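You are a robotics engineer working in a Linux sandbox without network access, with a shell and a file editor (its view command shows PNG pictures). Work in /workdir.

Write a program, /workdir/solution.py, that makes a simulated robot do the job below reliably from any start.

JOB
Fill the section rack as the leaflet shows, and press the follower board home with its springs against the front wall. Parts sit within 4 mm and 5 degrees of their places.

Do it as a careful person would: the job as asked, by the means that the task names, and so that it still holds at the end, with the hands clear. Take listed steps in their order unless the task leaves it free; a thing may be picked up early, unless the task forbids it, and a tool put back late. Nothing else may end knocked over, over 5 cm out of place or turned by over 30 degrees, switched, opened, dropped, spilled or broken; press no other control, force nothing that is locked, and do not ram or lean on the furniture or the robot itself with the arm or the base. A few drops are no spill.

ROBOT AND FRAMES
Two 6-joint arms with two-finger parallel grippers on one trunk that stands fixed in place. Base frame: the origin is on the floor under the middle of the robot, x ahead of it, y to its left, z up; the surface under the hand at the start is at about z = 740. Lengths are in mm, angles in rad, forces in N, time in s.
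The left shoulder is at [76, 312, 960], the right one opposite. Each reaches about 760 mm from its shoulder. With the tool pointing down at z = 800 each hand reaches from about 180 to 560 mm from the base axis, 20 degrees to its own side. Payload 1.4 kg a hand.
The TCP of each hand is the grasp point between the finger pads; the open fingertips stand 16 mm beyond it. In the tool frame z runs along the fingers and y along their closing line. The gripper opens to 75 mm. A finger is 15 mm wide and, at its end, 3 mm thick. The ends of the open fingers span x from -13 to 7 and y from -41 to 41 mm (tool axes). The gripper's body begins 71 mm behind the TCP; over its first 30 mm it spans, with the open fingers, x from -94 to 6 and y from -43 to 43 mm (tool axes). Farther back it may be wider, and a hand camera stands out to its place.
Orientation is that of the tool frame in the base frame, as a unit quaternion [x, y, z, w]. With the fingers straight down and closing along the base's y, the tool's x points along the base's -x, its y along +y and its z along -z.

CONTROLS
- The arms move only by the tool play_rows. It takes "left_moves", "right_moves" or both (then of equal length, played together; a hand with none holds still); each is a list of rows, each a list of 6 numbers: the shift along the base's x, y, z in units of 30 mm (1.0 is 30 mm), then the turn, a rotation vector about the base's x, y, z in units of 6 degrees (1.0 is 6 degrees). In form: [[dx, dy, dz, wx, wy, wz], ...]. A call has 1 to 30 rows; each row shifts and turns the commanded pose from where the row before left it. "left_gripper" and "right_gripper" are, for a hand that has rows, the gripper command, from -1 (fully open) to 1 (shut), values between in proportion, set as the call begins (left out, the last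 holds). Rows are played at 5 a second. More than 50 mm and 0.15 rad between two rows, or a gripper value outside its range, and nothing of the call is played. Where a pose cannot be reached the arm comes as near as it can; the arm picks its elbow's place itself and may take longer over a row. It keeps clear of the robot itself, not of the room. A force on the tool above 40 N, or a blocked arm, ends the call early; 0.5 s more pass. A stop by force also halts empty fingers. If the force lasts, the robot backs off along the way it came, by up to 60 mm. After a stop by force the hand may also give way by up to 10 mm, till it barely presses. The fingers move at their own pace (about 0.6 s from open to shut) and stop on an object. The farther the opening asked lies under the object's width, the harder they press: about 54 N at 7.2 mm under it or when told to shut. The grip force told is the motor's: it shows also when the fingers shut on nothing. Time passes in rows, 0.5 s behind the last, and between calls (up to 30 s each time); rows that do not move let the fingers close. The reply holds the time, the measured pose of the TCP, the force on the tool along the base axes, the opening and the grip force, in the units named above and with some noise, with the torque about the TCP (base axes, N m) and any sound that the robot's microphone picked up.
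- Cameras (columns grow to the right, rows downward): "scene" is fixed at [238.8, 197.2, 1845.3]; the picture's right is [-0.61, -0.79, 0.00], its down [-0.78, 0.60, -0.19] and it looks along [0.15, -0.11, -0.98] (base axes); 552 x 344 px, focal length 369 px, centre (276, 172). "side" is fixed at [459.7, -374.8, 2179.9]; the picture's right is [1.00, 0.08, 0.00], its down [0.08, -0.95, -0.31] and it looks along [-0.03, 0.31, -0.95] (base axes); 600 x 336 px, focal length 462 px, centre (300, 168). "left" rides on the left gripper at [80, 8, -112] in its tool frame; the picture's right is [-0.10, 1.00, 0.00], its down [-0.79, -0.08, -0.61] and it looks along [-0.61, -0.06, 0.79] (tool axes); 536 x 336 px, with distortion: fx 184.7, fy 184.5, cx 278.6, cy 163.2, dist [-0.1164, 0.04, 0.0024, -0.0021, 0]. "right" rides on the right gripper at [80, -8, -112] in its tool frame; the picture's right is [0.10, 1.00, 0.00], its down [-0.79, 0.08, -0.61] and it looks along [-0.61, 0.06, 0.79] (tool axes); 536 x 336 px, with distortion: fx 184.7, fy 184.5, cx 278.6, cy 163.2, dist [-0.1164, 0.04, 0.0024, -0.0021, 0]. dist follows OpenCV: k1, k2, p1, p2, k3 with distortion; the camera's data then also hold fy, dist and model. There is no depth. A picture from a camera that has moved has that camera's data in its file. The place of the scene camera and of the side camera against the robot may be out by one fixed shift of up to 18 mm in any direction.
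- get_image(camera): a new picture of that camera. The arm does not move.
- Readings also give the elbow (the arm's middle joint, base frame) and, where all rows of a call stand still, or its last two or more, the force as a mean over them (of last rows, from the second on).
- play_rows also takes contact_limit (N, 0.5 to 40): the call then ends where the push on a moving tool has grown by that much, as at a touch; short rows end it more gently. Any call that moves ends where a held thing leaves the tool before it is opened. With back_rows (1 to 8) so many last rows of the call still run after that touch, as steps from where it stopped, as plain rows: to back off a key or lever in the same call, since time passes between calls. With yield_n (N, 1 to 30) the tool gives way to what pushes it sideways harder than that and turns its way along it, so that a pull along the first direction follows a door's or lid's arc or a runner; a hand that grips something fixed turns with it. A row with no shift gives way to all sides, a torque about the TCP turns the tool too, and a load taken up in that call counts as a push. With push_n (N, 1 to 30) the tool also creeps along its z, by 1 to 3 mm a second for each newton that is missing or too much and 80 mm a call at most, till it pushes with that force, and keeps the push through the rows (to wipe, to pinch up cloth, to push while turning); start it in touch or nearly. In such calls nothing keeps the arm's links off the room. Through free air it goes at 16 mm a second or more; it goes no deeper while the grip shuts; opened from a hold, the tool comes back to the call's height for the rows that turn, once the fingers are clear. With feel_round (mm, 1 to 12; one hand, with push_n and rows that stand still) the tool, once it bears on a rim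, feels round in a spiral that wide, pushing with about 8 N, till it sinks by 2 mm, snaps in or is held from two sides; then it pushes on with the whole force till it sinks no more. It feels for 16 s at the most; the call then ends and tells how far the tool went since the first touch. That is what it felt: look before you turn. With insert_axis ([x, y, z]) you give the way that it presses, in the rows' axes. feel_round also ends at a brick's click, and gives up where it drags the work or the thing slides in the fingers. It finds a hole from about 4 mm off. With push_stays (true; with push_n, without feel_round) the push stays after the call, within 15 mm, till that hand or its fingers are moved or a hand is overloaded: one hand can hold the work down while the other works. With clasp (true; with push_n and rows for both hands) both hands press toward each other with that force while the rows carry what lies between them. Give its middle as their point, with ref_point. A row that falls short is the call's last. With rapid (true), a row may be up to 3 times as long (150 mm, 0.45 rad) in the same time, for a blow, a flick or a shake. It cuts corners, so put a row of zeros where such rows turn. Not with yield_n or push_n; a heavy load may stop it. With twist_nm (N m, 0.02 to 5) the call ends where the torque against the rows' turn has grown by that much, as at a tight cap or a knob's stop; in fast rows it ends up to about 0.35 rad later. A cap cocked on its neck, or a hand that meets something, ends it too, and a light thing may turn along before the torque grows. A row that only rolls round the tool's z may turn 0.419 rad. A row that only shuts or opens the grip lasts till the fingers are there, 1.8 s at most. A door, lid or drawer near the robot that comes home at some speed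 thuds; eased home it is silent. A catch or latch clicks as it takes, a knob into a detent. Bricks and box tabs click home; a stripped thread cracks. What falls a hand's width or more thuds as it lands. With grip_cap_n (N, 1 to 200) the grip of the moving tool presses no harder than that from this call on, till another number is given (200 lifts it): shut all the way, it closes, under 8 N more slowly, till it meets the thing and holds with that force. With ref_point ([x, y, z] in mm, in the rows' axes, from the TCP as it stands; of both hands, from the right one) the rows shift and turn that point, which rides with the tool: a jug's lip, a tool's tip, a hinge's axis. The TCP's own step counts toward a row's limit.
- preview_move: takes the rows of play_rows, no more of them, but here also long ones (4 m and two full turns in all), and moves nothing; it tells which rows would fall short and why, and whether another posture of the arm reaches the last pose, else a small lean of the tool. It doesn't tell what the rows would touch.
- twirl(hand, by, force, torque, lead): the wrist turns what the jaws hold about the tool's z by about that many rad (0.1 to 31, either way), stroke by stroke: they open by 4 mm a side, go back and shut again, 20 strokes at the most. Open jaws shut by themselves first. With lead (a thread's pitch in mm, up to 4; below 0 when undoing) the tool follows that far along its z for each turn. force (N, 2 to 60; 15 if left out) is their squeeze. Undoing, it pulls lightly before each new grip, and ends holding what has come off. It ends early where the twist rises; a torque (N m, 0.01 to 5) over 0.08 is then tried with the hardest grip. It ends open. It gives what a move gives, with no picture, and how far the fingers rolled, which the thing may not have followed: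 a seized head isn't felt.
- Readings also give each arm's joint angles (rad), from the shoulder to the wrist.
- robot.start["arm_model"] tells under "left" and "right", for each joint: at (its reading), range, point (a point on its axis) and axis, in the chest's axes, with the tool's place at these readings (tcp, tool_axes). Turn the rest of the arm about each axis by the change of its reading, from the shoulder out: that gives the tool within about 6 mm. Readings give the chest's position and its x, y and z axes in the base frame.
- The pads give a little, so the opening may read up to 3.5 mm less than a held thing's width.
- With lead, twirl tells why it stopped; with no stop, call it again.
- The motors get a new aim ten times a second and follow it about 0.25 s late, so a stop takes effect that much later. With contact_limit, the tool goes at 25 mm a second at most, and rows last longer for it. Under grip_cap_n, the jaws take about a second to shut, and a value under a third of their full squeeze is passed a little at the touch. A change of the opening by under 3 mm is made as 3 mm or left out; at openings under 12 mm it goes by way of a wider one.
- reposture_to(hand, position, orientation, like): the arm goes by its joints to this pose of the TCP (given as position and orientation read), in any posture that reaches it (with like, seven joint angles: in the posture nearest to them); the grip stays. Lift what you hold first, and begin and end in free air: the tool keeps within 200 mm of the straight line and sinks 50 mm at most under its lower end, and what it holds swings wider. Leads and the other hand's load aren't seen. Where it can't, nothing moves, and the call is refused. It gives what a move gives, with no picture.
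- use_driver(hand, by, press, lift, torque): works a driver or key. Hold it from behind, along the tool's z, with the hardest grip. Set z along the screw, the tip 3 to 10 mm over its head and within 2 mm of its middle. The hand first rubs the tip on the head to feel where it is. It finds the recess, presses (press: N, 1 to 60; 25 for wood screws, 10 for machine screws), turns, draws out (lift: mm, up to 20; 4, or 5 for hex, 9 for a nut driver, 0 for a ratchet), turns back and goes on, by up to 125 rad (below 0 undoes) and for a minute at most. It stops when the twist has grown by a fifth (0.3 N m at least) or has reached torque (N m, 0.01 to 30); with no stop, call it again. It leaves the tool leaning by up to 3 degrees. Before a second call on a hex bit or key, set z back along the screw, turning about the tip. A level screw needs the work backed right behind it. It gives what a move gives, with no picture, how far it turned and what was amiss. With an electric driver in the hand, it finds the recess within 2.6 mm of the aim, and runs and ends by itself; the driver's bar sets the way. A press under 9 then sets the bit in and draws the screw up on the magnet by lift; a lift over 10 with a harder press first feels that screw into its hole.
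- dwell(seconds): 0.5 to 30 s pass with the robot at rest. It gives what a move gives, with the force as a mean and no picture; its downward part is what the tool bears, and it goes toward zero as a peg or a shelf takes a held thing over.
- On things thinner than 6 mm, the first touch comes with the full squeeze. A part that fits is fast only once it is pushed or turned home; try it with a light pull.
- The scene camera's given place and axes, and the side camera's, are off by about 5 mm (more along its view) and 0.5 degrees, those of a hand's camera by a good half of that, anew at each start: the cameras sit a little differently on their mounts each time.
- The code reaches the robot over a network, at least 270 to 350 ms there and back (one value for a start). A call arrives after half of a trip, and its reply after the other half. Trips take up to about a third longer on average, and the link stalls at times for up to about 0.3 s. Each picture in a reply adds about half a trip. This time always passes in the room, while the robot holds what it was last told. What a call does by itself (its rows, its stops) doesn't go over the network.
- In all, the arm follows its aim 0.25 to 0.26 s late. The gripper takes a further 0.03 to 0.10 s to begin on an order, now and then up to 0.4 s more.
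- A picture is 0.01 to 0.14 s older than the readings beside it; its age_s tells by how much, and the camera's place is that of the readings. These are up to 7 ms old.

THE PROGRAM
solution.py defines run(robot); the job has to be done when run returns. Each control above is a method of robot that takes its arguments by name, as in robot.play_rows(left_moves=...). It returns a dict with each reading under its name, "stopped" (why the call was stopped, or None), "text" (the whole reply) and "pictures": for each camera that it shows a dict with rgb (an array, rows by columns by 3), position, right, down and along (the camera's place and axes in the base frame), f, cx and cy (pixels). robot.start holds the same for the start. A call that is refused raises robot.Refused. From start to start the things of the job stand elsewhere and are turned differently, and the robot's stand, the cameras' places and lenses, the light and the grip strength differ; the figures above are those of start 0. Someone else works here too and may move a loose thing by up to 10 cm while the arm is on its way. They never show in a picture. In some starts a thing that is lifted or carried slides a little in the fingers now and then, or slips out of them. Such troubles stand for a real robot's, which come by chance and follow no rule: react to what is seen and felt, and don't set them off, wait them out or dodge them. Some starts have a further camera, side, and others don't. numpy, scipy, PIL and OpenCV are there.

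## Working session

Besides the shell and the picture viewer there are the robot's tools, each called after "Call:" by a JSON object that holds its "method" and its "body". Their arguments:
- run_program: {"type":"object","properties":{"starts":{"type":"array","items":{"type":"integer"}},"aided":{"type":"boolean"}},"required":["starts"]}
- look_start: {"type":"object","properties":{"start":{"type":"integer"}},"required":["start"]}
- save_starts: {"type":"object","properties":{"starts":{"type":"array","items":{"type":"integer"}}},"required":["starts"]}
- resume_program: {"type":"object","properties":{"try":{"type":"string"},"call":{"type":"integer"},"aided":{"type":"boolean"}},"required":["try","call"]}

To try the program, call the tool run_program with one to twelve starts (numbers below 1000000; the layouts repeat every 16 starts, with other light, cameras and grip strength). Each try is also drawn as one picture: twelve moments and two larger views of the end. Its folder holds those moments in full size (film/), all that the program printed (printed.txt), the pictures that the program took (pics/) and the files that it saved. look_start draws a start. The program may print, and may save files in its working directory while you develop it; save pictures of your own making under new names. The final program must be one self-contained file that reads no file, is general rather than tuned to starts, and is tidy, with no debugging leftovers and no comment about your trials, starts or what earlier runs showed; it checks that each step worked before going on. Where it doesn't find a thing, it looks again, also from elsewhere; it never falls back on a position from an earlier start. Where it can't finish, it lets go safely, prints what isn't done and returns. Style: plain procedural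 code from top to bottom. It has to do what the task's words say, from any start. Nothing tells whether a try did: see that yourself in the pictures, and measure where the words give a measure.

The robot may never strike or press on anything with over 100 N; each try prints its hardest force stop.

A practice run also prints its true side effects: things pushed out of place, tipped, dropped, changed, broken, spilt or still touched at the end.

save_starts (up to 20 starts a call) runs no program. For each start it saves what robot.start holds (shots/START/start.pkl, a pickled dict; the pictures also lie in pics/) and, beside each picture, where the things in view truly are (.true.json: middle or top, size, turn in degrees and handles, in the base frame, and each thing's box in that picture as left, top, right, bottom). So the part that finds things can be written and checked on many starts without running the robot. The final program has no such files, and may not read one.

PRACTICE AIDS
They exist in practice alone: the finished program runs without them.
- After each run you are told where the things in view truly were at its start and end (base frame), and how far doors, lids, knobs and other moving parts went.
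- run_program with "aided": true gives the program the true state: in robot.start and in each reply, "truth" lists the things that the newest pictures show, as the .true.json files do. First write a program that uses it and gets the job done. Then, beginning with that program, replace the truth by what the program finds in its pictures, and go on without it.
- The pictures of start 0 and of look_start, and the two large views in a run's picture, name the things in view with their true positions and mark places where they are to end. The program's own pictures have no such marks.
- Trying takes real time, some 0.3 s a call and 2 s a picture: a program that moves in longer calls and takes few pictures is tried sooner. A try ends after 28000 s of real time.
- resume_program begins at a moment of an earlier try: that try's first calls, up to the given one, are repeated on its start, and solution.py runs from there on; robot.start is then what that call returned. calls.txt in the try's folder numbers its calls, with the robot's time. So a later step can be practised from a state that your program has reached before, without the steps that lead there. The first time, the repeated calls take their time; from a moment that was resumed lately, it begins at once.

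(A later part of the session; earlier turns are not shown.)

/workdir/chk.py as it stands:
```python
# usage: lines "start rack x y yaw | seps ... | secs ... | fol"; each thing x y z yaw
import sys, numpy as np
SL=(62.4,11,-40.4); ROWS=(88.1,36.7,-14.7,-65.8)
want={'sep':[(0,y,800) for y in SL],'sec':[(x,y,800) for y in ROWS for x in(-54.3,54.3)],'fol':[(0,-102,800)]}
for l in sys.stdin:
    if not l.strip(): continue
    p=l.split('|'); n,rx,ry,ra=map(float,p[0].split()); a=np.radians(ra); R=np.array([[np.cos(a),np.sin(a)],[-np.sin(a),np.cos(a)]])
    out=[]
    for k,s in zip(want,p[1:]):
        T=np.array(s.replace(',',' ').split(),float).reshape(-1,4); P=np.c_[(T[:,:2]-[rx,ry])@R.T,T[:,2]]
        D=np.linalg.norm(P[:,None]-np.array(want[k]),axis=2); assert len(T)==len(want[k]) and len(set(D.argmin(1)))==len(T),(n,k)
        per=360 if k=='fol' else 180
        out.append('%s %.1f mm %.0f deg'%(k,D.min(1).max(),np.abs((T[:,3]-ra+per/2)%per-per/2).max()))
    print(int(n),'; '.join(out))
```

Call:
{"method": "run_program", "body": {"starts": [296,297,298,299,300,301,302,303,304,305,306,307], "aided": false}}

```text
start 296: the program ran to its end; ended at 1423 s after 606 calls; force stops 0; side effects: none; picture: runs/079_start296/film.png
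truly, at the start (base frame, mm): section rack middle [406.0, -10.0, 798.0], turned 169.0 degrees; separator middle [425.0, 389.0, 792.0], turned 0.0 degrees; separator middle [425.0, 356.0, 792.0], turned 0.0 degrees; separator middle [425.0, 321.0, 792.0], turned 0.0 degrees; comb section middle [510.0, 227.0, 794.0], turned -92.0 degrees; comb section middle [545.0, -252.0, 794.0], turned -93.0 degrees; comb section middle [434.0, 206.0, 794.0], turned -91.0 degrees; comb section middle [470.0, -265.0, 794.0], turned -98.0 degrees; comb section middle [360.0, 224.0, 794.0], turned -83.0 degrees; comb section middle [347.0, -263.0, 794.0], turned -85.0 degrees; comb section middle [249.0, 242.0, 794.0], turned 25.0 degrees; comb section middle [224.0, -241.0, 794.0], turned -91.0 degrees; sprung follower board middle [425.0, -354.0, 802.0], turned -180.0 degrees
truly, at the end (base frame, mm): section rack middle [395.0, -15.0, 798.0], turned 171.0 degrees; separator middle [384.0, -77.0, 800.0], turned -9.0 degrees; separator middle [392.0, -26.0, 800.0], turned -9.0 degrees; separator middle [400.0, 26.0, 800.0], turned -9.0 degrees; comb section middle [449.0, -9.0, 800.0], turned 171.0 degrees; comb section middle [335.0, -43.0, 800.0], turned -9.0 degrees; comb section middle [441.0, -60.0, 800.0], turned -9.0 degrees; comb section middle [327.0, -94.0, 800.0], turned -9.0 degrees; comb section middle [342.0, 7.0, 800.0], turned -9.0 degrees; comb section middle [435.0, -111.0, 800.0], turned -9.0 degrees; comb section middle [350.0, 59.0, 800.0], turned -9.0 degrees; comb section middle [458.0, 43.0, 800.0], turned -8.0 degrees; sprung follower board middle [410.0, 86.0, 800.0], turned 171.0 degrees

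start 297: the program ran to its end; ended at 1473 s after 647 calls; force stops 0; side effects: none; picture: runs/079_start297/film.png
truly, at the start (base frame, mm): section rack middle [506.0, 78.0, 798.0], turned -96.0 degrees; separator middle [475.0, 489.0, 792.0], turned 0.0 degrees; separator middle [475.0, 456.0, 792.0], turned 0.0 degrees; separator middle [475.0, 421.0, 792.0], turned 0.0 degrees; comb section middle [556.0, 321.0, 794.0], turned -88.0 degrees; comb section middle [561.0, -131.0, 794.0], turned -85.0 degrees; comb section middle [480.0, 304.0, 794.0], turned -93.0 degrees; comb section middle [480.0, -126.0, 794.0], turned -90.0 degrees; comb section middle [404.0, 326.0, 794.0], turned -93.0 degrees; comb section middle [398.0, -145.0, 794.0], turned -94.0 degrees; comb section middle [291.0, 330.0, 794.0], turned -118.0 degrees; comb section middle [283.0, -72.0, 794.0], turned -108.0 degrees; sprung follower board middle [475.0, -254.0, 802.0], turned -180.0 degrees
truly, at the end (base frame, mm): section rack middle [491.0, 100.0, 798.0], turned -96.0 degrees; separator middle [502.0, 98.0, 800.0], turned -96.0 degrees; separator middle [553.0, 94.0, 800.0], turned -96.0 degrees; separator middle [451.0, 106.0, 800.0], turned -96.0 degrees; comb section middle [482.0, 157.0, 800.0], turned -96.0 degrees; comb section middle [431.0, 162.0, 800.0], turned -96.0 degrees; comb section middle [573.0, 38.0, 800.0], turned -96.0 degrees; comb section middle [470.0, 48.0, 800.0], turned -96.0 degrees; comb section middle [585.0, 145.0, 800.0], turned 84.0 degrees; comb section middle [419.0, 53.0, 800.0], turned -96.0 degrees; comb section middle [534.0, 151.0, 800.0], turned -96.0 degrees; comb section middle [522.0, 42.0, 800.0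], turned -96.0 degrees; sprung follower board middle [389.0, 111.0, 800.0], turned -96.0 degrees

start 298: the program ran to its end; ended at 1381 s after 581 calls; force stops 0; side effects: none; picture: runs/079_start298/film.png
truly, at the start (base frame, mm): section rack middle [441.0, -26.0, 798.0], turned -86.0 degrees; separator middle [475.0, 389.0, 792.0], turned 0.0 degrees; separator middle [475.0, 356.0, 792.0], turned 0.0 degrees; separator middle [475.0, 321.0, 792.0], turned 0.0 degrees; comb section middle [564.0, 188.0, 794.0], turned -90.0 degrees; comb section middle [568.0, -246.0, 794.0], turned -94.0 degrees; comb section middle [475.0, 210.0, 794.0], turned -87.0 degrees; comb section middle [492.0, -231.0, 794.0], turned -86.0 degrees; comb section middle [394.0, 215.0, 794.0], turned 87.0 degrees; comb section middle [402.0, -255.0, 794.0], turned -100.0 degrees; comb section middle [310.0, 223.0, 794.0], turned -90.0 degrees; comb section middle [311.0, -272.0, 794.0], turned -94.0 degrees; sprung follower board middle [475.0, -354.0, 802.0], turned -180.0 degrees
truly, at the end (base frame, mm): section rack middle [428.0, -37.0, 798.0], turned -86.0 degrees; separator middle [388.0, -41.0, 800.0], turned -86.0 degrees; separator middle [490.0, -32.0, 800.0], turned -86.0 degrees; separator middle [439.0, -37.0, 800.0], turned -86.0 degrees; comb section middle [366.0, -96.0, 800.0], turned -85.0 degrees; comb section middle [461.0, 20.0, 800.0], turned -86.0 degrees; comb section middle [409.0, 16.0, 800.0], turned 94.0 degrees; comb section middle [512.0, 24.0, 800.0], turned -86.0 degrees; comb section middle [418.0, -92.0, 800.0], turned 94.0 degrees; comb section middle [520.0, -85.0, 800.0], turned 94.0 degrees; comb section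 middle [358.0, 12.0, 800.0], turned 95.0 degrees; comb section middle [469.0, -89.0, 800.0], turned 94.0 degrees; sprung follower board middle [326.0, -45.0, 800.0], turned -86.0 degrees

start 299: the program ran to its end; ended at 1697 s after 699 calls; force stops 0; side effects: none; picture: runs/079_start299/film.png
truly, at the start (base frame, mm): section rack middle [453.0, 83.0, 798.0], turned -88.0 degrees; separator middle [425.0, 489.0, 792.0], turned 0.0 degrees; separator middle [425.0, 456.0, 792.0], turned 0.0 degrees; separator middle [425.0, 421.0, 792.0], turned 0.0 degrees; comb section middle [541.0, 314.0, 794.0], turned -123.0 degrees; comb section middle [595.0, -128.0, 794.0], turned -175.0 degrees; comb section middle [442.0, 322.0, 794.0], turned -86.0 degrees; comb section middle [444.0, -163.0, 794.0], turned -58.0 degrees; comb section middle [346.0, 289.0, 794.0], turned -86.0 degrees; comb section middle [348.0, -118.0, 794.0], turned -82.0 degrees; comb section middle [245.0, 196.0, 794.0], turned -74.0 degrees; comb section middle [215.0, -8.0, 794.0], turned -90.0 degrees; sprung follower board middle [425.0, -254.0, 802.0], turned -180.0 degrees
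truly, at the end (base frame, mm): section rack middle [439.0, 79.0, 798.0], turned -90.0 degrees; separator middle [399.0, 78.0, 800.0], turned -90.0 degrees; separator middle [451.0, 79.0, 800.0], turned -90.0 degrees; separator middle [502.0, 79.0, 800.0], turned -90.0 degrees; comb section middle [425.0, 134.0, 800.0], turned 90.0 degrees; comb section middle [373.0, 24.0, 800.0], turned -90.0 degrees; comb section middle [528.0, 24.0, 800.0], turned 90.0 degrees; comb section middle [425.0, 25.0, 800.0], turned 90.0 degrees; comb section middle [528.0, 134.0, 800.0], turned 90.0 degrees; comb section middle [477.0, 26.0, 800.0], turned -90.0 degrees; comb section middle [477.0, 134.0, 800.0], turned 90.0 degrees; comb section middle [372.0, 133.0, 800.0], turned 90.0 degrees; sprung follower board middle [337.0, 79.0, 800.0], turned -90.0 degrees
Taking a fresh look, since the rack is not where it should be.

start 300: the program ran to its end; ended at 1519 s after 655 calls; force stops 0; side effects: none; picture: runs/079_start300/film.png
truly, at the start (base frame, mm): section rack middle [495.0, -64.0, 798.0], turned -86.0 degrees; separator middle [525.0, 339.0, 792.0], turned 0.0 degrees; separator middle [525.0, 306.0, 792.0], turned 0.0 degrees; separator middle [525.0, 271.0, 792.0], turned 0.0 degrees; comb section middle [624.0, 190.0, 794.0], turned -103.0 degrees; comb section middle [639.0, -283.0, 794.0], turned -81.0 degrees; comb section middle [538.0, 138.0, 794.0], turned -77.0 degrees; comb section middle [549.0, -303.0, 794.0], turned -106.0 degrees; comb section middle [449.0, 151.0, 794.0], turned -99.0 degrees; comb section middle [447.0, -270.0, 794.0], turned -95.0 degrees; comb section middle [333.0, 171.0, 794.0], turned -74.0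 degrees; comb section middle [313.0, -241.0, 794.0], turned -86.0 degrees; sprung follower board middle [525.0, -404.0, 802.0], turned -180.0 degrees
truly, at the end (base frame, mm): section rack middle [484.0, -61.0, 798.0], turned -86.0 degrees; separator middle [444.0, -64.0, 800.0], turned -86.0 degrees; separator middle [547.0, -56.0, 800.0], turned -86.0 degrees; separator middle [496.0, -61.0, 800.0], turned -86.0 degrees; comb section middle [414.0, -11.0, 800.0], turned -86.0 degrees; comb section middle [421.0, -119.0, 800.0], turned 94.0 degrees; comb section middle [473.0, -116.0, 800.0], turned -86.0 degrees; comb section middle [526.0, -113.0, 800.0], turned -86.0 degrees; comb section middle [465.0, -7.0, 800.0], turned 94.0 degrees; comb section middle [569.0, 0.0, 800.0], turned -86.0 degrees; comb section middle [519.0, -5.0, 800.0], turned -86.0 degrees; comb section middle [577.0, -109.0, 800.0], turned 94.0 degrees; sprung follower board middle [383.0, -68.0, 800.0], turned -86.0 degrees

start 301: the program ran to its end; ended at 1371 s after 570 calls; force stops 0; side effects: none; picture: runs/079_start301/film.png
truly, at the start (base frame, mm): section rack middle [431.0, 11.0, 798.0], turned -87.0 degrees; separator middle [425.0, 389.0, 792.0], turned 0.0 degrees; separator middle [425.0, 356.0, 792.0], turned 0.0 degrees; separator middle [425.0, 321.0, 792.0], turned 0.0 degrees; comb section middle [521.0, 237.0, 794.0], turned -88.0 degrees; comb section middle [506.0, -247.0, 794.0], turned -99.0 degrees; comb section middle [436.0, 223.0, 794.0], turned -97.0 degrees; comb section middle [420.0, -251.0, 794.0], turned -93.0 degrees; comb section middle [346.0, 226.0, 794.0], turned -88.0 degrees; comb section middle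 [334.0, -218.0, 794.0], turned -90.0 degrees; comb section middle [268.0, 237.0, 794.0], turned -89.0 degrees; comb section middle [245.0, -208.0, 794.0], turned -82.0 degrees; sprung follower board middle [425.0, -354.0, 802.0], turned -180.0 degrees
truly, at the end (base frame, mm): section rack middle [412.0, -1.0, 798.0], turned -87.0 degrees; separator middle [372.0, -4.0, 800.0], turned -87.0 degrees; separator middle [475.0, 2.0, 800.0], turned -87.0 degrees; separator middle [424.0, 0.0, 800.0], turned -87.0 degrees; comb section middle [342.0, 49.0, 800.0], turned 93.0 degrees; comb section middle [349.0, -59.0, 800.0], turned -87.0 degrees; comb section middle [498.0, 59.0, 800.0], turned 93.0 degrees; comb section middle [504.0, -50.0, 800.0], turned 93.0 degrees; comb section middle [447.0, 56.0, 800.0], turned 93.0 degrees; comb section middle [453.0, -52.0, 800.0], turned -87.0 degrees; comb section middle [395.0, 53.0, 800.0], turned 93.0 degrees; comb section middle [401.0, -55.0, 800.0], turned 93.0 degrees; sprung follower board middle [310.0, -8.0, 800.0], turned -86.0 degrees

start 302: the program ran to its end; ended at 1277 s after 555 calls; force stops 0; side effects: none; picture: runs/079_start302/film.png
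truly, at the start (base frame, mm): section rack middle [400.0, -49.0, 798.0], turned -92.0 degrees; separator middle [425.0, 339.0, 792.0], turned 0.0 degrees; separator middle [425.0, 306.0, 792.0], turned 0.0 degrees; separator middle [425.0, 271.0, 792.0], turned 0.0 degrees; comb section middle [505.0, 185.0, 794.0], turned -96.0 degrees; comb section middle [517.0, -300.0, 794.0], turned -90.0 degrees; comb section middle [429.0, 167.0, 794.0], turned -94.0 degrees; comb section middle [439.0, -274.0, 794.0], turned -79.0 degrees; comb section middle [350.0, 168.0, 794.0], turned -82.0 degrees; comb section middle [355.0, -303.0, 794.0], turned -86.0 degrees; comb section middle [233.0, 193.0, 794.0], turned -93.0 degrees; comb section middle [241.0, -267.0, 794.0], turned -98.0 degrees; sprung follower board middle [425.0, -404.0, 802.0], turned -180.0 degrees
truly, at the end (base frame, mm): section rack middle [400.0, -49.0, 798.0], turned -92.0 degrees; separator middle [411.0, -50.0, 800.0], turned -92.0 degrees; separator middle [463.0, -51.0, 800.0], turned -92.0 degrees; separator middle [360.0, -48.0, 800.0], turned -92.0 degrees; comb section middle [333.0, -100.0, 800.0], turned 88.0 degrees; comb section middle [440.0, 5.0, 800.0], turned -92.0 degrees; comb section middle [337.0, 8.0, 800.0], turned 88.0 degrees; comb section middle [487.0, -106.0, 800.0], turned 88.0 degrees; comb section middle [490.0, 3.0, 800.0], turned -92.0 degrees; comb section middle [435.0, -105.0, 800.0], turned 88.0 degrees; comb section middle [388.0, 5.0, 800.0], turned -92.0 degrees; comb section middle [384.0, -103.0, 800.0], turned -92.0 degrees; sprung follower board middle [298.0, -46.0, 800.0], turned -92.0 degrees

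start 303: the program ran to its end; ended at 1572 s after 654 calls; force stops 0; side effects: none; picture: runs/079_start303/film.png
truly, at the start (base frame, mm): section rack middle [485.0, 102.0, 798.0], turned -94.0 degrees; separator middle [525.0, 489.0, 792.0], turned 0.0 degrees; separator middle [525.0, 456.0, 792.0], turned 0.0 degrees; separator middle [525.0, 421.0, 792.0], turned 0.0 degrees; comb section middle [685.0, 230.0, 794.0], turned -89.0 degrees; comb section middle [675.0, -135.0, 794.0], turned -89.0 degrees; comb section middle [539.0, 304.0, 794.0], turned -94.0 degrees; comb section middle [584.0, -130.0, 794.0], turned -87.0 degrees; comb section middle [463.0, 326.0, 794.0], turned -86.0 degrees; comb section middle [456.0, -106.0, 794.0], turned -90.0 degrees; comb section middle [351.0, 328.0, 794.0], turned -90.0 degrees; comb section middle [360.0, -145.0, 794.0], turned -121.0 degrees; sprung follower board middle [525.0, -254.0, 802.0], turned -180.0 degrees; divider middle [405.0, -798.0, 800.0], turned 0.0 degrees
truly, at the end (base frame, mm): section rack middle [468.0, 101.0, 798.0], turned -93.0 degrees; separator middle [428.0, 104.0, 800.0], turned -93.0 degrees; separator middle [479.0, 100.0, 800.0], turned -93.0 degrees; separator middle [531.0, 97.0, 800.0], turned -93.0 degrees; comb section middle [456.0, 156.0, 800.0], turned 87.0 degrees; comb section middle [404.0, 159.0, 800.0], turned 87.0 degrees; comb section middle [509.0, 154.0, 800.0], turned -93.0 degrees; comb section middle [398.0, 51.0, 800.0], turned -93.0 degrees; comb section middle [560.0, 151.0, 800.0], turned 87.0 degrees; comb section middle [450.0, 47.0, 800.0], turned -93.0 degrees; comb section middle [553.0, 42.0, 800.0], turned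 87.0 degrees; comb section middle [502.0, 45.0, 800.0], turned -93.0 degrees; sprung follower board middle [366.0, 107.0, 800.0], turned -93.0 degrees

start 304: the program ran to its end; ended at 1714 s after 706 calls; force stops 0; side effects: none; picture: runs/079_start304/film.png
truly, at the start (base frame, mm): section rack middle [501.0, 31.0, 798.0], turned 3.0 degrees; separator middle [475.0, 439.0, 792.0], turned 0.0 degrees; separator middle [475.0, 406.0, 792.0], turned 0.0 degrees; separator middle [475.0, 371.0, 792.0], turned 0.0 degrees; comb section middle [625.0, 242.0, 794.0], turned -67.0 degrees; comb section middle [647.0, -176.0, 794.0], turned -82.0 degrees; comb section middle [508.0, 280.0, 794.0], turned -81.0 degrees; comb section middle [498.0, -173.0, 794.0], turned -80.0 degrees; comb section middle [396.0, 282.0, 794.0], turned -97.0 degrees; comb section middle [403.0, -178.0, 794.0], turned -89.0 degrees; comb section middle [299.0, 290.0, 794.0], turned -68.0 degrees; comb section middle [306.0, -75.0, 794.0], turned -100.0 degrees; sprung follower board middle [475.0, -304.0, 802.0], turned -180.0 degrees
truly, at the end (base frame, mm): section rack middle [499.0, 30.0, 798.0], turned 2.0 degrees; separator middle [499.0, -10.0, 800.0], turned 2.0 degrees; separator middle [497.0, 41.0, 800.0], turned 2.0 degrees; separator middle [496.0, 93.0, 800.0], turned 2.0 degrees; comb section middle [552.0, 17.0, 800.0], turned 2.0 degrees; comb section middle [554.0, -34.0, 800.0], turned -178.0 degrees; comb section middle [549.0, 121.0, 800.0], turned -178.0 degrees; comb section middle [446.0, -38.0, 800.0], turned -178.0 degrees; comb section middle [441.0, 117.0, 800.0], turned -178.0 degrees; comb section middle [444.0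, 14.0, 800.0], turned -178.0 degrees; comb section middle [443.0, 65.0, 800.0], turned -178.0 degrees; comb section middle [551.0, 69.0, 800.0], turned 2.0 degrees; sprung follower board middle [502.0, -72.0, 800.0], turned 2.0 degrees

start 305: the program ran to its end; ended at 1472 s after 616 calls; force stops 0; side effects: none; picture: runs/079_start305/film.png
truly, at the start (base frame, mm): section rack middle [486.0, 77.0, 798.0], turned -90.0 degrees; separator middle [475.0, 489.0, 792.0], turned 0.0 degrees; separator middle [475.0, 456.0, 792.0], turned 0.0 degrees; separator middle [475.0, 421.0, 792.0], turned 0.0 degrees; comb section middle [561.0, 332.0, 794.0], turned -93.0 degrees; comb section middle [580.0, -123.0, 794.0], turned -92.0 degrees; comb section middle [476.0, 334.0, 794.0], turned -82.0 degrees; comb section middle [487.0, -129.0, 794.0], turned -88.0 degrees; comb section middle [398.0, 310.0, 794.0], turned -86.0 degrees; comb section middle [402.0, -158.0, 794.0], turned -102.0 degrees; comb section middle [329.0, 268.0, 794.0], turned -91.0 degrees; comb section middle [298.0, -12.0, 794.0], turned -75.0 degrees; sprung follower board middle [475.0, -254.0, 802.0], turned -180.0 degrees; divider middle [355.0, -798.0, 800.0], turned 0.0 degrees
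truly, at the end (base frame, mm): section rack middle [477.0, 60.0, 798.0], turned -89.0 degrees; separator middle [488.0, 61.0, 800.0], turned -89.0 degrees; separator middle [437.0, 60.0, 800.0], turned -89.0 degrees; separator middle [540.0, 62.0, 800.0], turned -89.0 degrees; comb section middle [461.0, 115.0, 800.0], turned -89.0 degrees; comb section middle [409.0, 113.0, 800.0], turned -89.0 degrees; comb section middle [514.0, 116.0, 800.0], turned 91.0 degrees; comb section middle [463.0, 5.0, 800.0], turned -89.0 degrees; comb section middle [565.0, 116.0, 800.0], turned 91.0 degrees; comb section middle [411.0, 4.0, 800.0], turned -89.0 degrees; comb section middle [566.0, 8.0, 800.0], turned -89.0 degrees; comb section middle [515.0, 7.0, 800.0], turned -89.0 degrees; sprung follower board middle [375.0, 59.0, 800.0], turned -89.0 degrees

start 306: the program ran to its end; ended at 1592 s after 674 calls; force stops 0; side effects: none; picture: runs/079_start306/film.png
truly, at the start (base frame, mm): section rack middle [481.0, 37.0, 798.0], turned -99.0 degrees; separator middle [475.0, 439.0, 792.0], turned 0.0 degrees; separator middle [475.0, 406.0, 792.0], turned 0.0 degrees; separator middle [475.0, 371.0, 792.0], turned 0.0 degrees; comb section middle [603.0, 273.0, 794.0], turned -66.0 degrees; comb section middle [621.0, -177.0, 794.0], turned -118.0 degrees; comb section middle [497.0, 266.0, 794.0], turned -93.0 degrees; comb section middle [517.0, -205.0, 794.0], turned -86.0 degrees; comb section middle [397.0, 265.0, 794.0], turned -80.0 degrees; comb section middle [443.0, -215.0, 794.0], turned -95.0 degrees; comb section middle [306.0, 277.0, 794.0], turned -79.0 degrees; comb section middle [303.0, -189.0, 794.0], turned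 -70.0 degrees; sprung follower board middle [475.0, -304.0, 802.0], turned -180.0 degrees
truly, at the end (base frame, mm): section rack middle [462.0, 30.0, 798.0], turned -99.0 degrees; separator middle [473.0, 27.0, 800.0], turned -99.0 degrees; separator middle [422.0, 35.0, 800.0], turned -99.0 degrees; separator middle [524.0, 19.0, 800.0], turned -99.0 degrees; comb section middle [404.0, 94.0, 800.0], turned -99.0 degrees; comb section middle [387.0, -13.0, 800.0], turned -99.0 degrees; comb section middle [508.0, 77.0, 800.0], turned 81.0 degrees; comb section middle [439.0, -22.0, 800.0], turned 81.0 degrees; comb section middle [558.0, 68.0, 800.0], turned 81.0 degrees; comb section middle [541.0, -39.0, 800.0], turned -99.0 degrees; comb section middle [456.0, 85.0, 800.0], turned 81.0 degrees; comb section middle [491.0, -30.0, 800.0], turned 81.0 degrees; sprung follower board middle [361.0, 46.0, 800.0], turned -99.0 degrees

start 307: the program ran to its end; ended at 1324 s after 571 calls; force stops 0; side effects: none; picture: runs/079_start307/film.png
truly, at the start (base frame, mm): section rack middle [448.0, -11.0, 798.0], turned -81.0 degrees; separator middle [425.0, 389.0, 792.0], turned 0.0 degrees; separator middle [425.0, 356.0, 792.0], turned 0.0 degrees; separator middle [425.0, 321.0, 792.0], turned 0.0 degrees; comb section middle [570.0, 219.0, 794.0], turned -69.0 degrees; comb section middle [578.0, -240.0, 794.0], turned -91.0 degrees; comb section middle [429.0, 204.0, 794.0], turned -81.0 degrees; comb section middle [455.0, -238.0, 794.0], turned -77.0 degrees; comb section middle [352.0, 227.0, 794.0], turned -92.0 degrees; comb section middle [353.0, -228.0, 794.0], turned -86.0 degrees; comb section middle [237.0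, 223.0, 794.0], turned -80.0 degrees; comb section middle [254.0, -197.0, 794.0], turned 176.0 degrees; sprung follower board middle [425.0, -354.0, 802.0], turned -180.0 degrees
truly, at the end (base frame, mm): section rack middle [432.0, -4.0, 798.0], turned -82.0 degrees; separator middle [392.0, -10.0, 800.0], turned -82.0 degrees; separator middle [494.0, 6.0, 800.0], turned -82.0 degrees; separator middle [443.0, -3.0, 800.0], turned -82.0 degrees; comb section middle [373.0, -66.0, 800.0], turned -82.0 degrees; comb section middle [409.0, 48.0, 800.0], turned -81.0 degrees; comb section middle [512.0, 63.0, 800.0], turned -82.0 degrees; comb section middle [528.0, -45.0, 800.0], turned 98.0 degrees; comb section middle [461.0, 56.0, 800.0], turned 98.0 degrees; comb section middle [477.0, -52.0, 800.0], turned 98.0 degrees; comb section middle [358.0, 41.0, 800.0], turned -82.0 degrees; comb section middle [425.0, -60.0, 800.0], turned -82.0 degrees; sprung follower board middle [331.0, -19.0, 800.0], turned -82.0 degrees
```

```bash
cd /workdir && python3 chk.py <<'EOF'
296 395 -15 171|384 -77 800 -9,392 -26 800 -9,400 26 800 -9|449 -9 800 171,335 -43 800 -9,441 -60 800 -9,327 -94 800 -9,342 7 800 -9,435 -111 800 -9,350 59 800 -9,458 43 800 -8|410 86 800 171
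297 491 100 -96|502 98 800 -96,553 94 800 -96,451 106 800 -96|482 157 800 -96,431 162 800 -96,573 38 800 -96,470 48 800 -96,585 145 800 84,419 53 800 -96,534 151 800 -96,522 42 800 -96|389 111 800 -96
298 428 -37 -86|388 -41 800 -86,490 -32 800 -86,439 -37 800 -86|366 -96 800 -85,461 20 800 -86,409 16 800 94,512 24 800 -86,418 -92 800 94,520 -85 800 94,358 12 800 95,469 -89 800 94|326 -45 800 -86
299 439 79 -90|399 78 800 -90,451 79 800 -90,502 79 800 -90|425 134 800 90,373 24 800 -90,528 24 800 90,425 25 800 90,528 134 800 90,477 26 800 -90,477 134 800 90,372 133 800 90|337 79 800 -90
300 484 -61 -86|444 -64 800 -86,547 -56 800 -86,496 -61 800 -86|414 -11 800 -86,421 -119 800 94,473 -116 800 -86,526 -113 800 -86,465 -7 800 94,569 0 800 -86,519 -5 800 -86,577 -109 800 94|383 -68 800 -86
301 412 -1 -87|372 -4 800 -87,475 2 800 -87,424 0 800 -87|342 49 800 93,349 -59 800 -87,498 59 800 93,504 -50 800 93,447 56 800 93,453 -52 800 -87,395 53 800 93,401 -55 800 93|310 -8 800 -86
302 400 -49 -92|411 -50 800 -92,463 -51 800 -92,360 -48 800 -92|333 -100 800 88,440 5 800 -92,337 8 800 88,487 -106 800 88,490 3 800 -92,435 -105 800 88,388 5 800 -92,384 -103 800 -92|298 -46 800 -92
303 468 101 -93|428 104 800 -93,479 100 800 -93,531 97 800 -93|456 156 800 87,404 159 800 87,509 154 800 -93,398 51 800 -93,560 151 800 87,450 47 800 -93,553 42 800 87,502 45 800 -93|366 107 800 -93
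304 499 30 2|499 -10 800 2,497 41 800 2,496 93 800 2|552 17 800 2,554 -34 800 -178,549 121 800 -178,446 -38 800 -178,441 117 800 -178,444 14 800 -178,443 65 800 -178,551 69 800 2|502 -72 800 2
305 477 60 -89|488 61 800 -89,437 60 800 -89,540 62 800 -89|461 115 800 -89,409 113 800 -89,514 116 800 91,463 5 800 -89,565 116 800 91,411 4 800 -89,566 8 800 -89,515 7 800 -89|375 59 800 -89
306 462 30 -99|473 27 800 -99,422 35 800 -99,524 19 800 -99|404 94 800 -99,387 -13 800 -99,508 77 800 81,439 -22 800 81,558 68 800 81,541 -39 800 -99,456 85 800 81,491 -30 800 81|361 46 800 -99
307 432 -4 -82|392 -10 800 -82,494 6 800 -82,443 -3 800 -82|373 -66 800 -82,409 48 800 -81,512 63 800 -82,528 -45 800 98,461 56 800 98,477 -52 800 98,358 41 800 -82,425 -60 800 -82|331 -19 800 -82
EOF
cmp solution.py runs/079_start307/solution.py && cmp solution.py runs/077_start284/solution.py && echo "final file = tested file"; grep -c . runs/07[79]_start*/printed.txt | grep -v ":0"; cat runs/07[79]_start*/printed.txt | sort | uniq -c
```

```text
296 sep 1.7 mm 0 deg; sec 2.0 mm 1 deg; fol 1.0 mm 0 deg
297 sep 1.8 mm 0 deg; sec 1.5 mm 0 deg; fol 0.7 mm 0 deg
298 sep 1.2 mm 0 deg; sec 0.9 mm 1 deg; fol 0.9 mm 0 deg
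299 sep 1.1 mm 0 deg; sec 1.8 mm 0 deg; fol 0.0 mm 0 deg
300 sep 1.3 mm 0 deg; sec 2.3 mm 0 deg; fol 0.8 mm 0 deg
301 sep 1.1 mm 0 deg; sec 2.0 mm 0 deg; fol 1.7 mm 1 deg
302 sep 0.7 mm 0 deg; sec 1.8 mm 0 deg; fol 0.6 mm 0 deg
303 sep 1.0 mm 0 deg; sec 1.7 mm 0 deg; fol 0.7 mm 0 deg
304 sep 1.6 mm 0 deg; sec 1.8 mm 0 deg; fol 0.6 mm 0 deg
305 sep 1.1 mm 0 deg; sec 1.6 mm 0 deg; fol 0.8 mm 0 deg
306 sep 1.3 mm 0 deg; sec 1.9 mm 0 deg; fol 0.3 mm 0 deg
307 sep 1.3 mm 0 deg; sec 1.7 mm 1 deg; fol 0.8 mm 0 deg
final file = tested file
runs/077_start289/printed.txt:1
runs/077_start291/printed.txt:1
runs/077_start295/printed.txt:1
runs/079_start299/printed.txt:1
      4 Taking a fresh look, since the rack is not where it should be.
```

View /workdir/runs/079_start299/film.png

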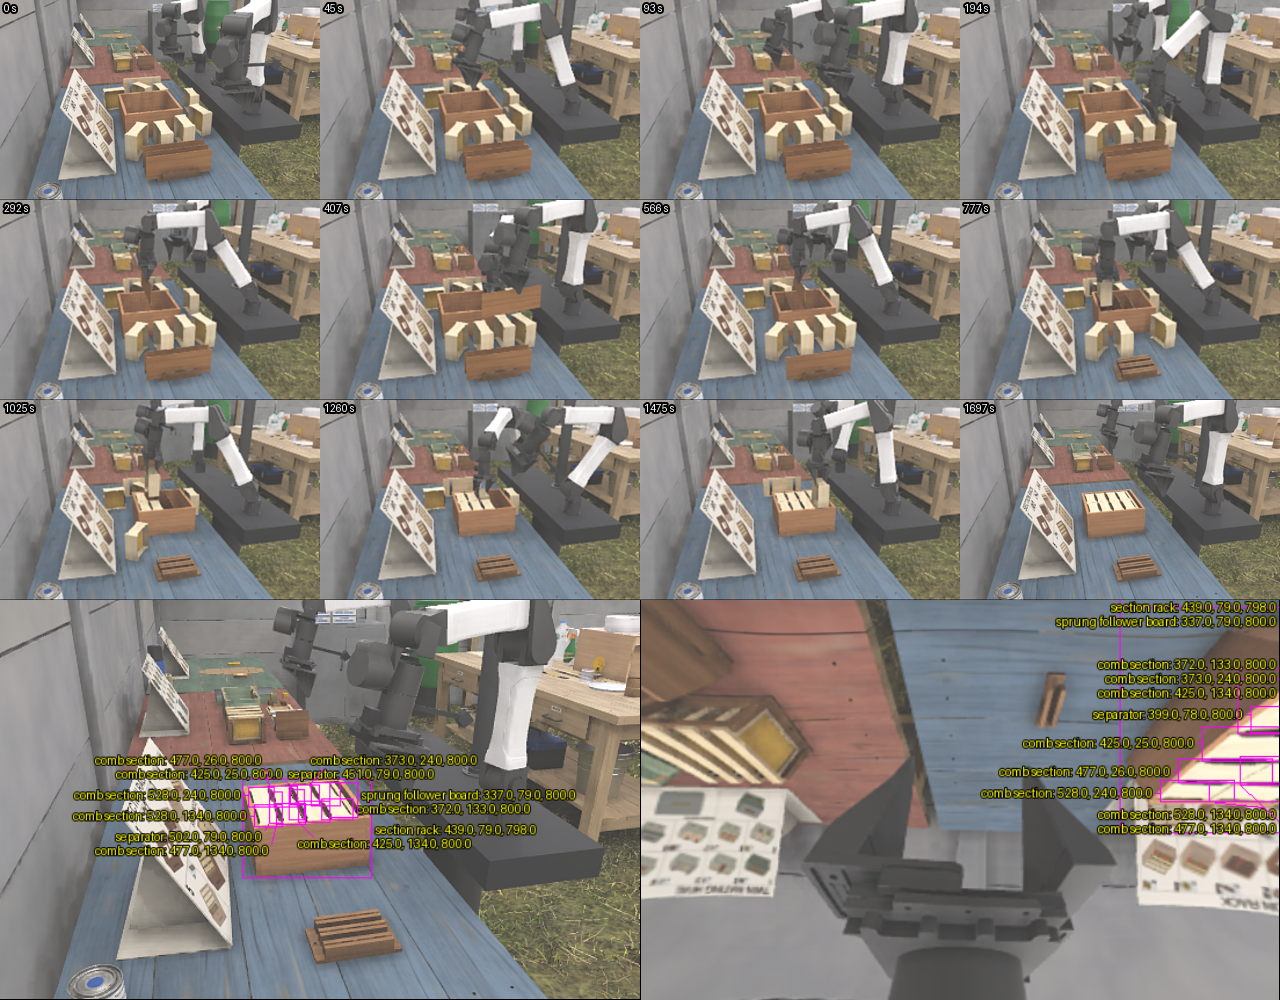

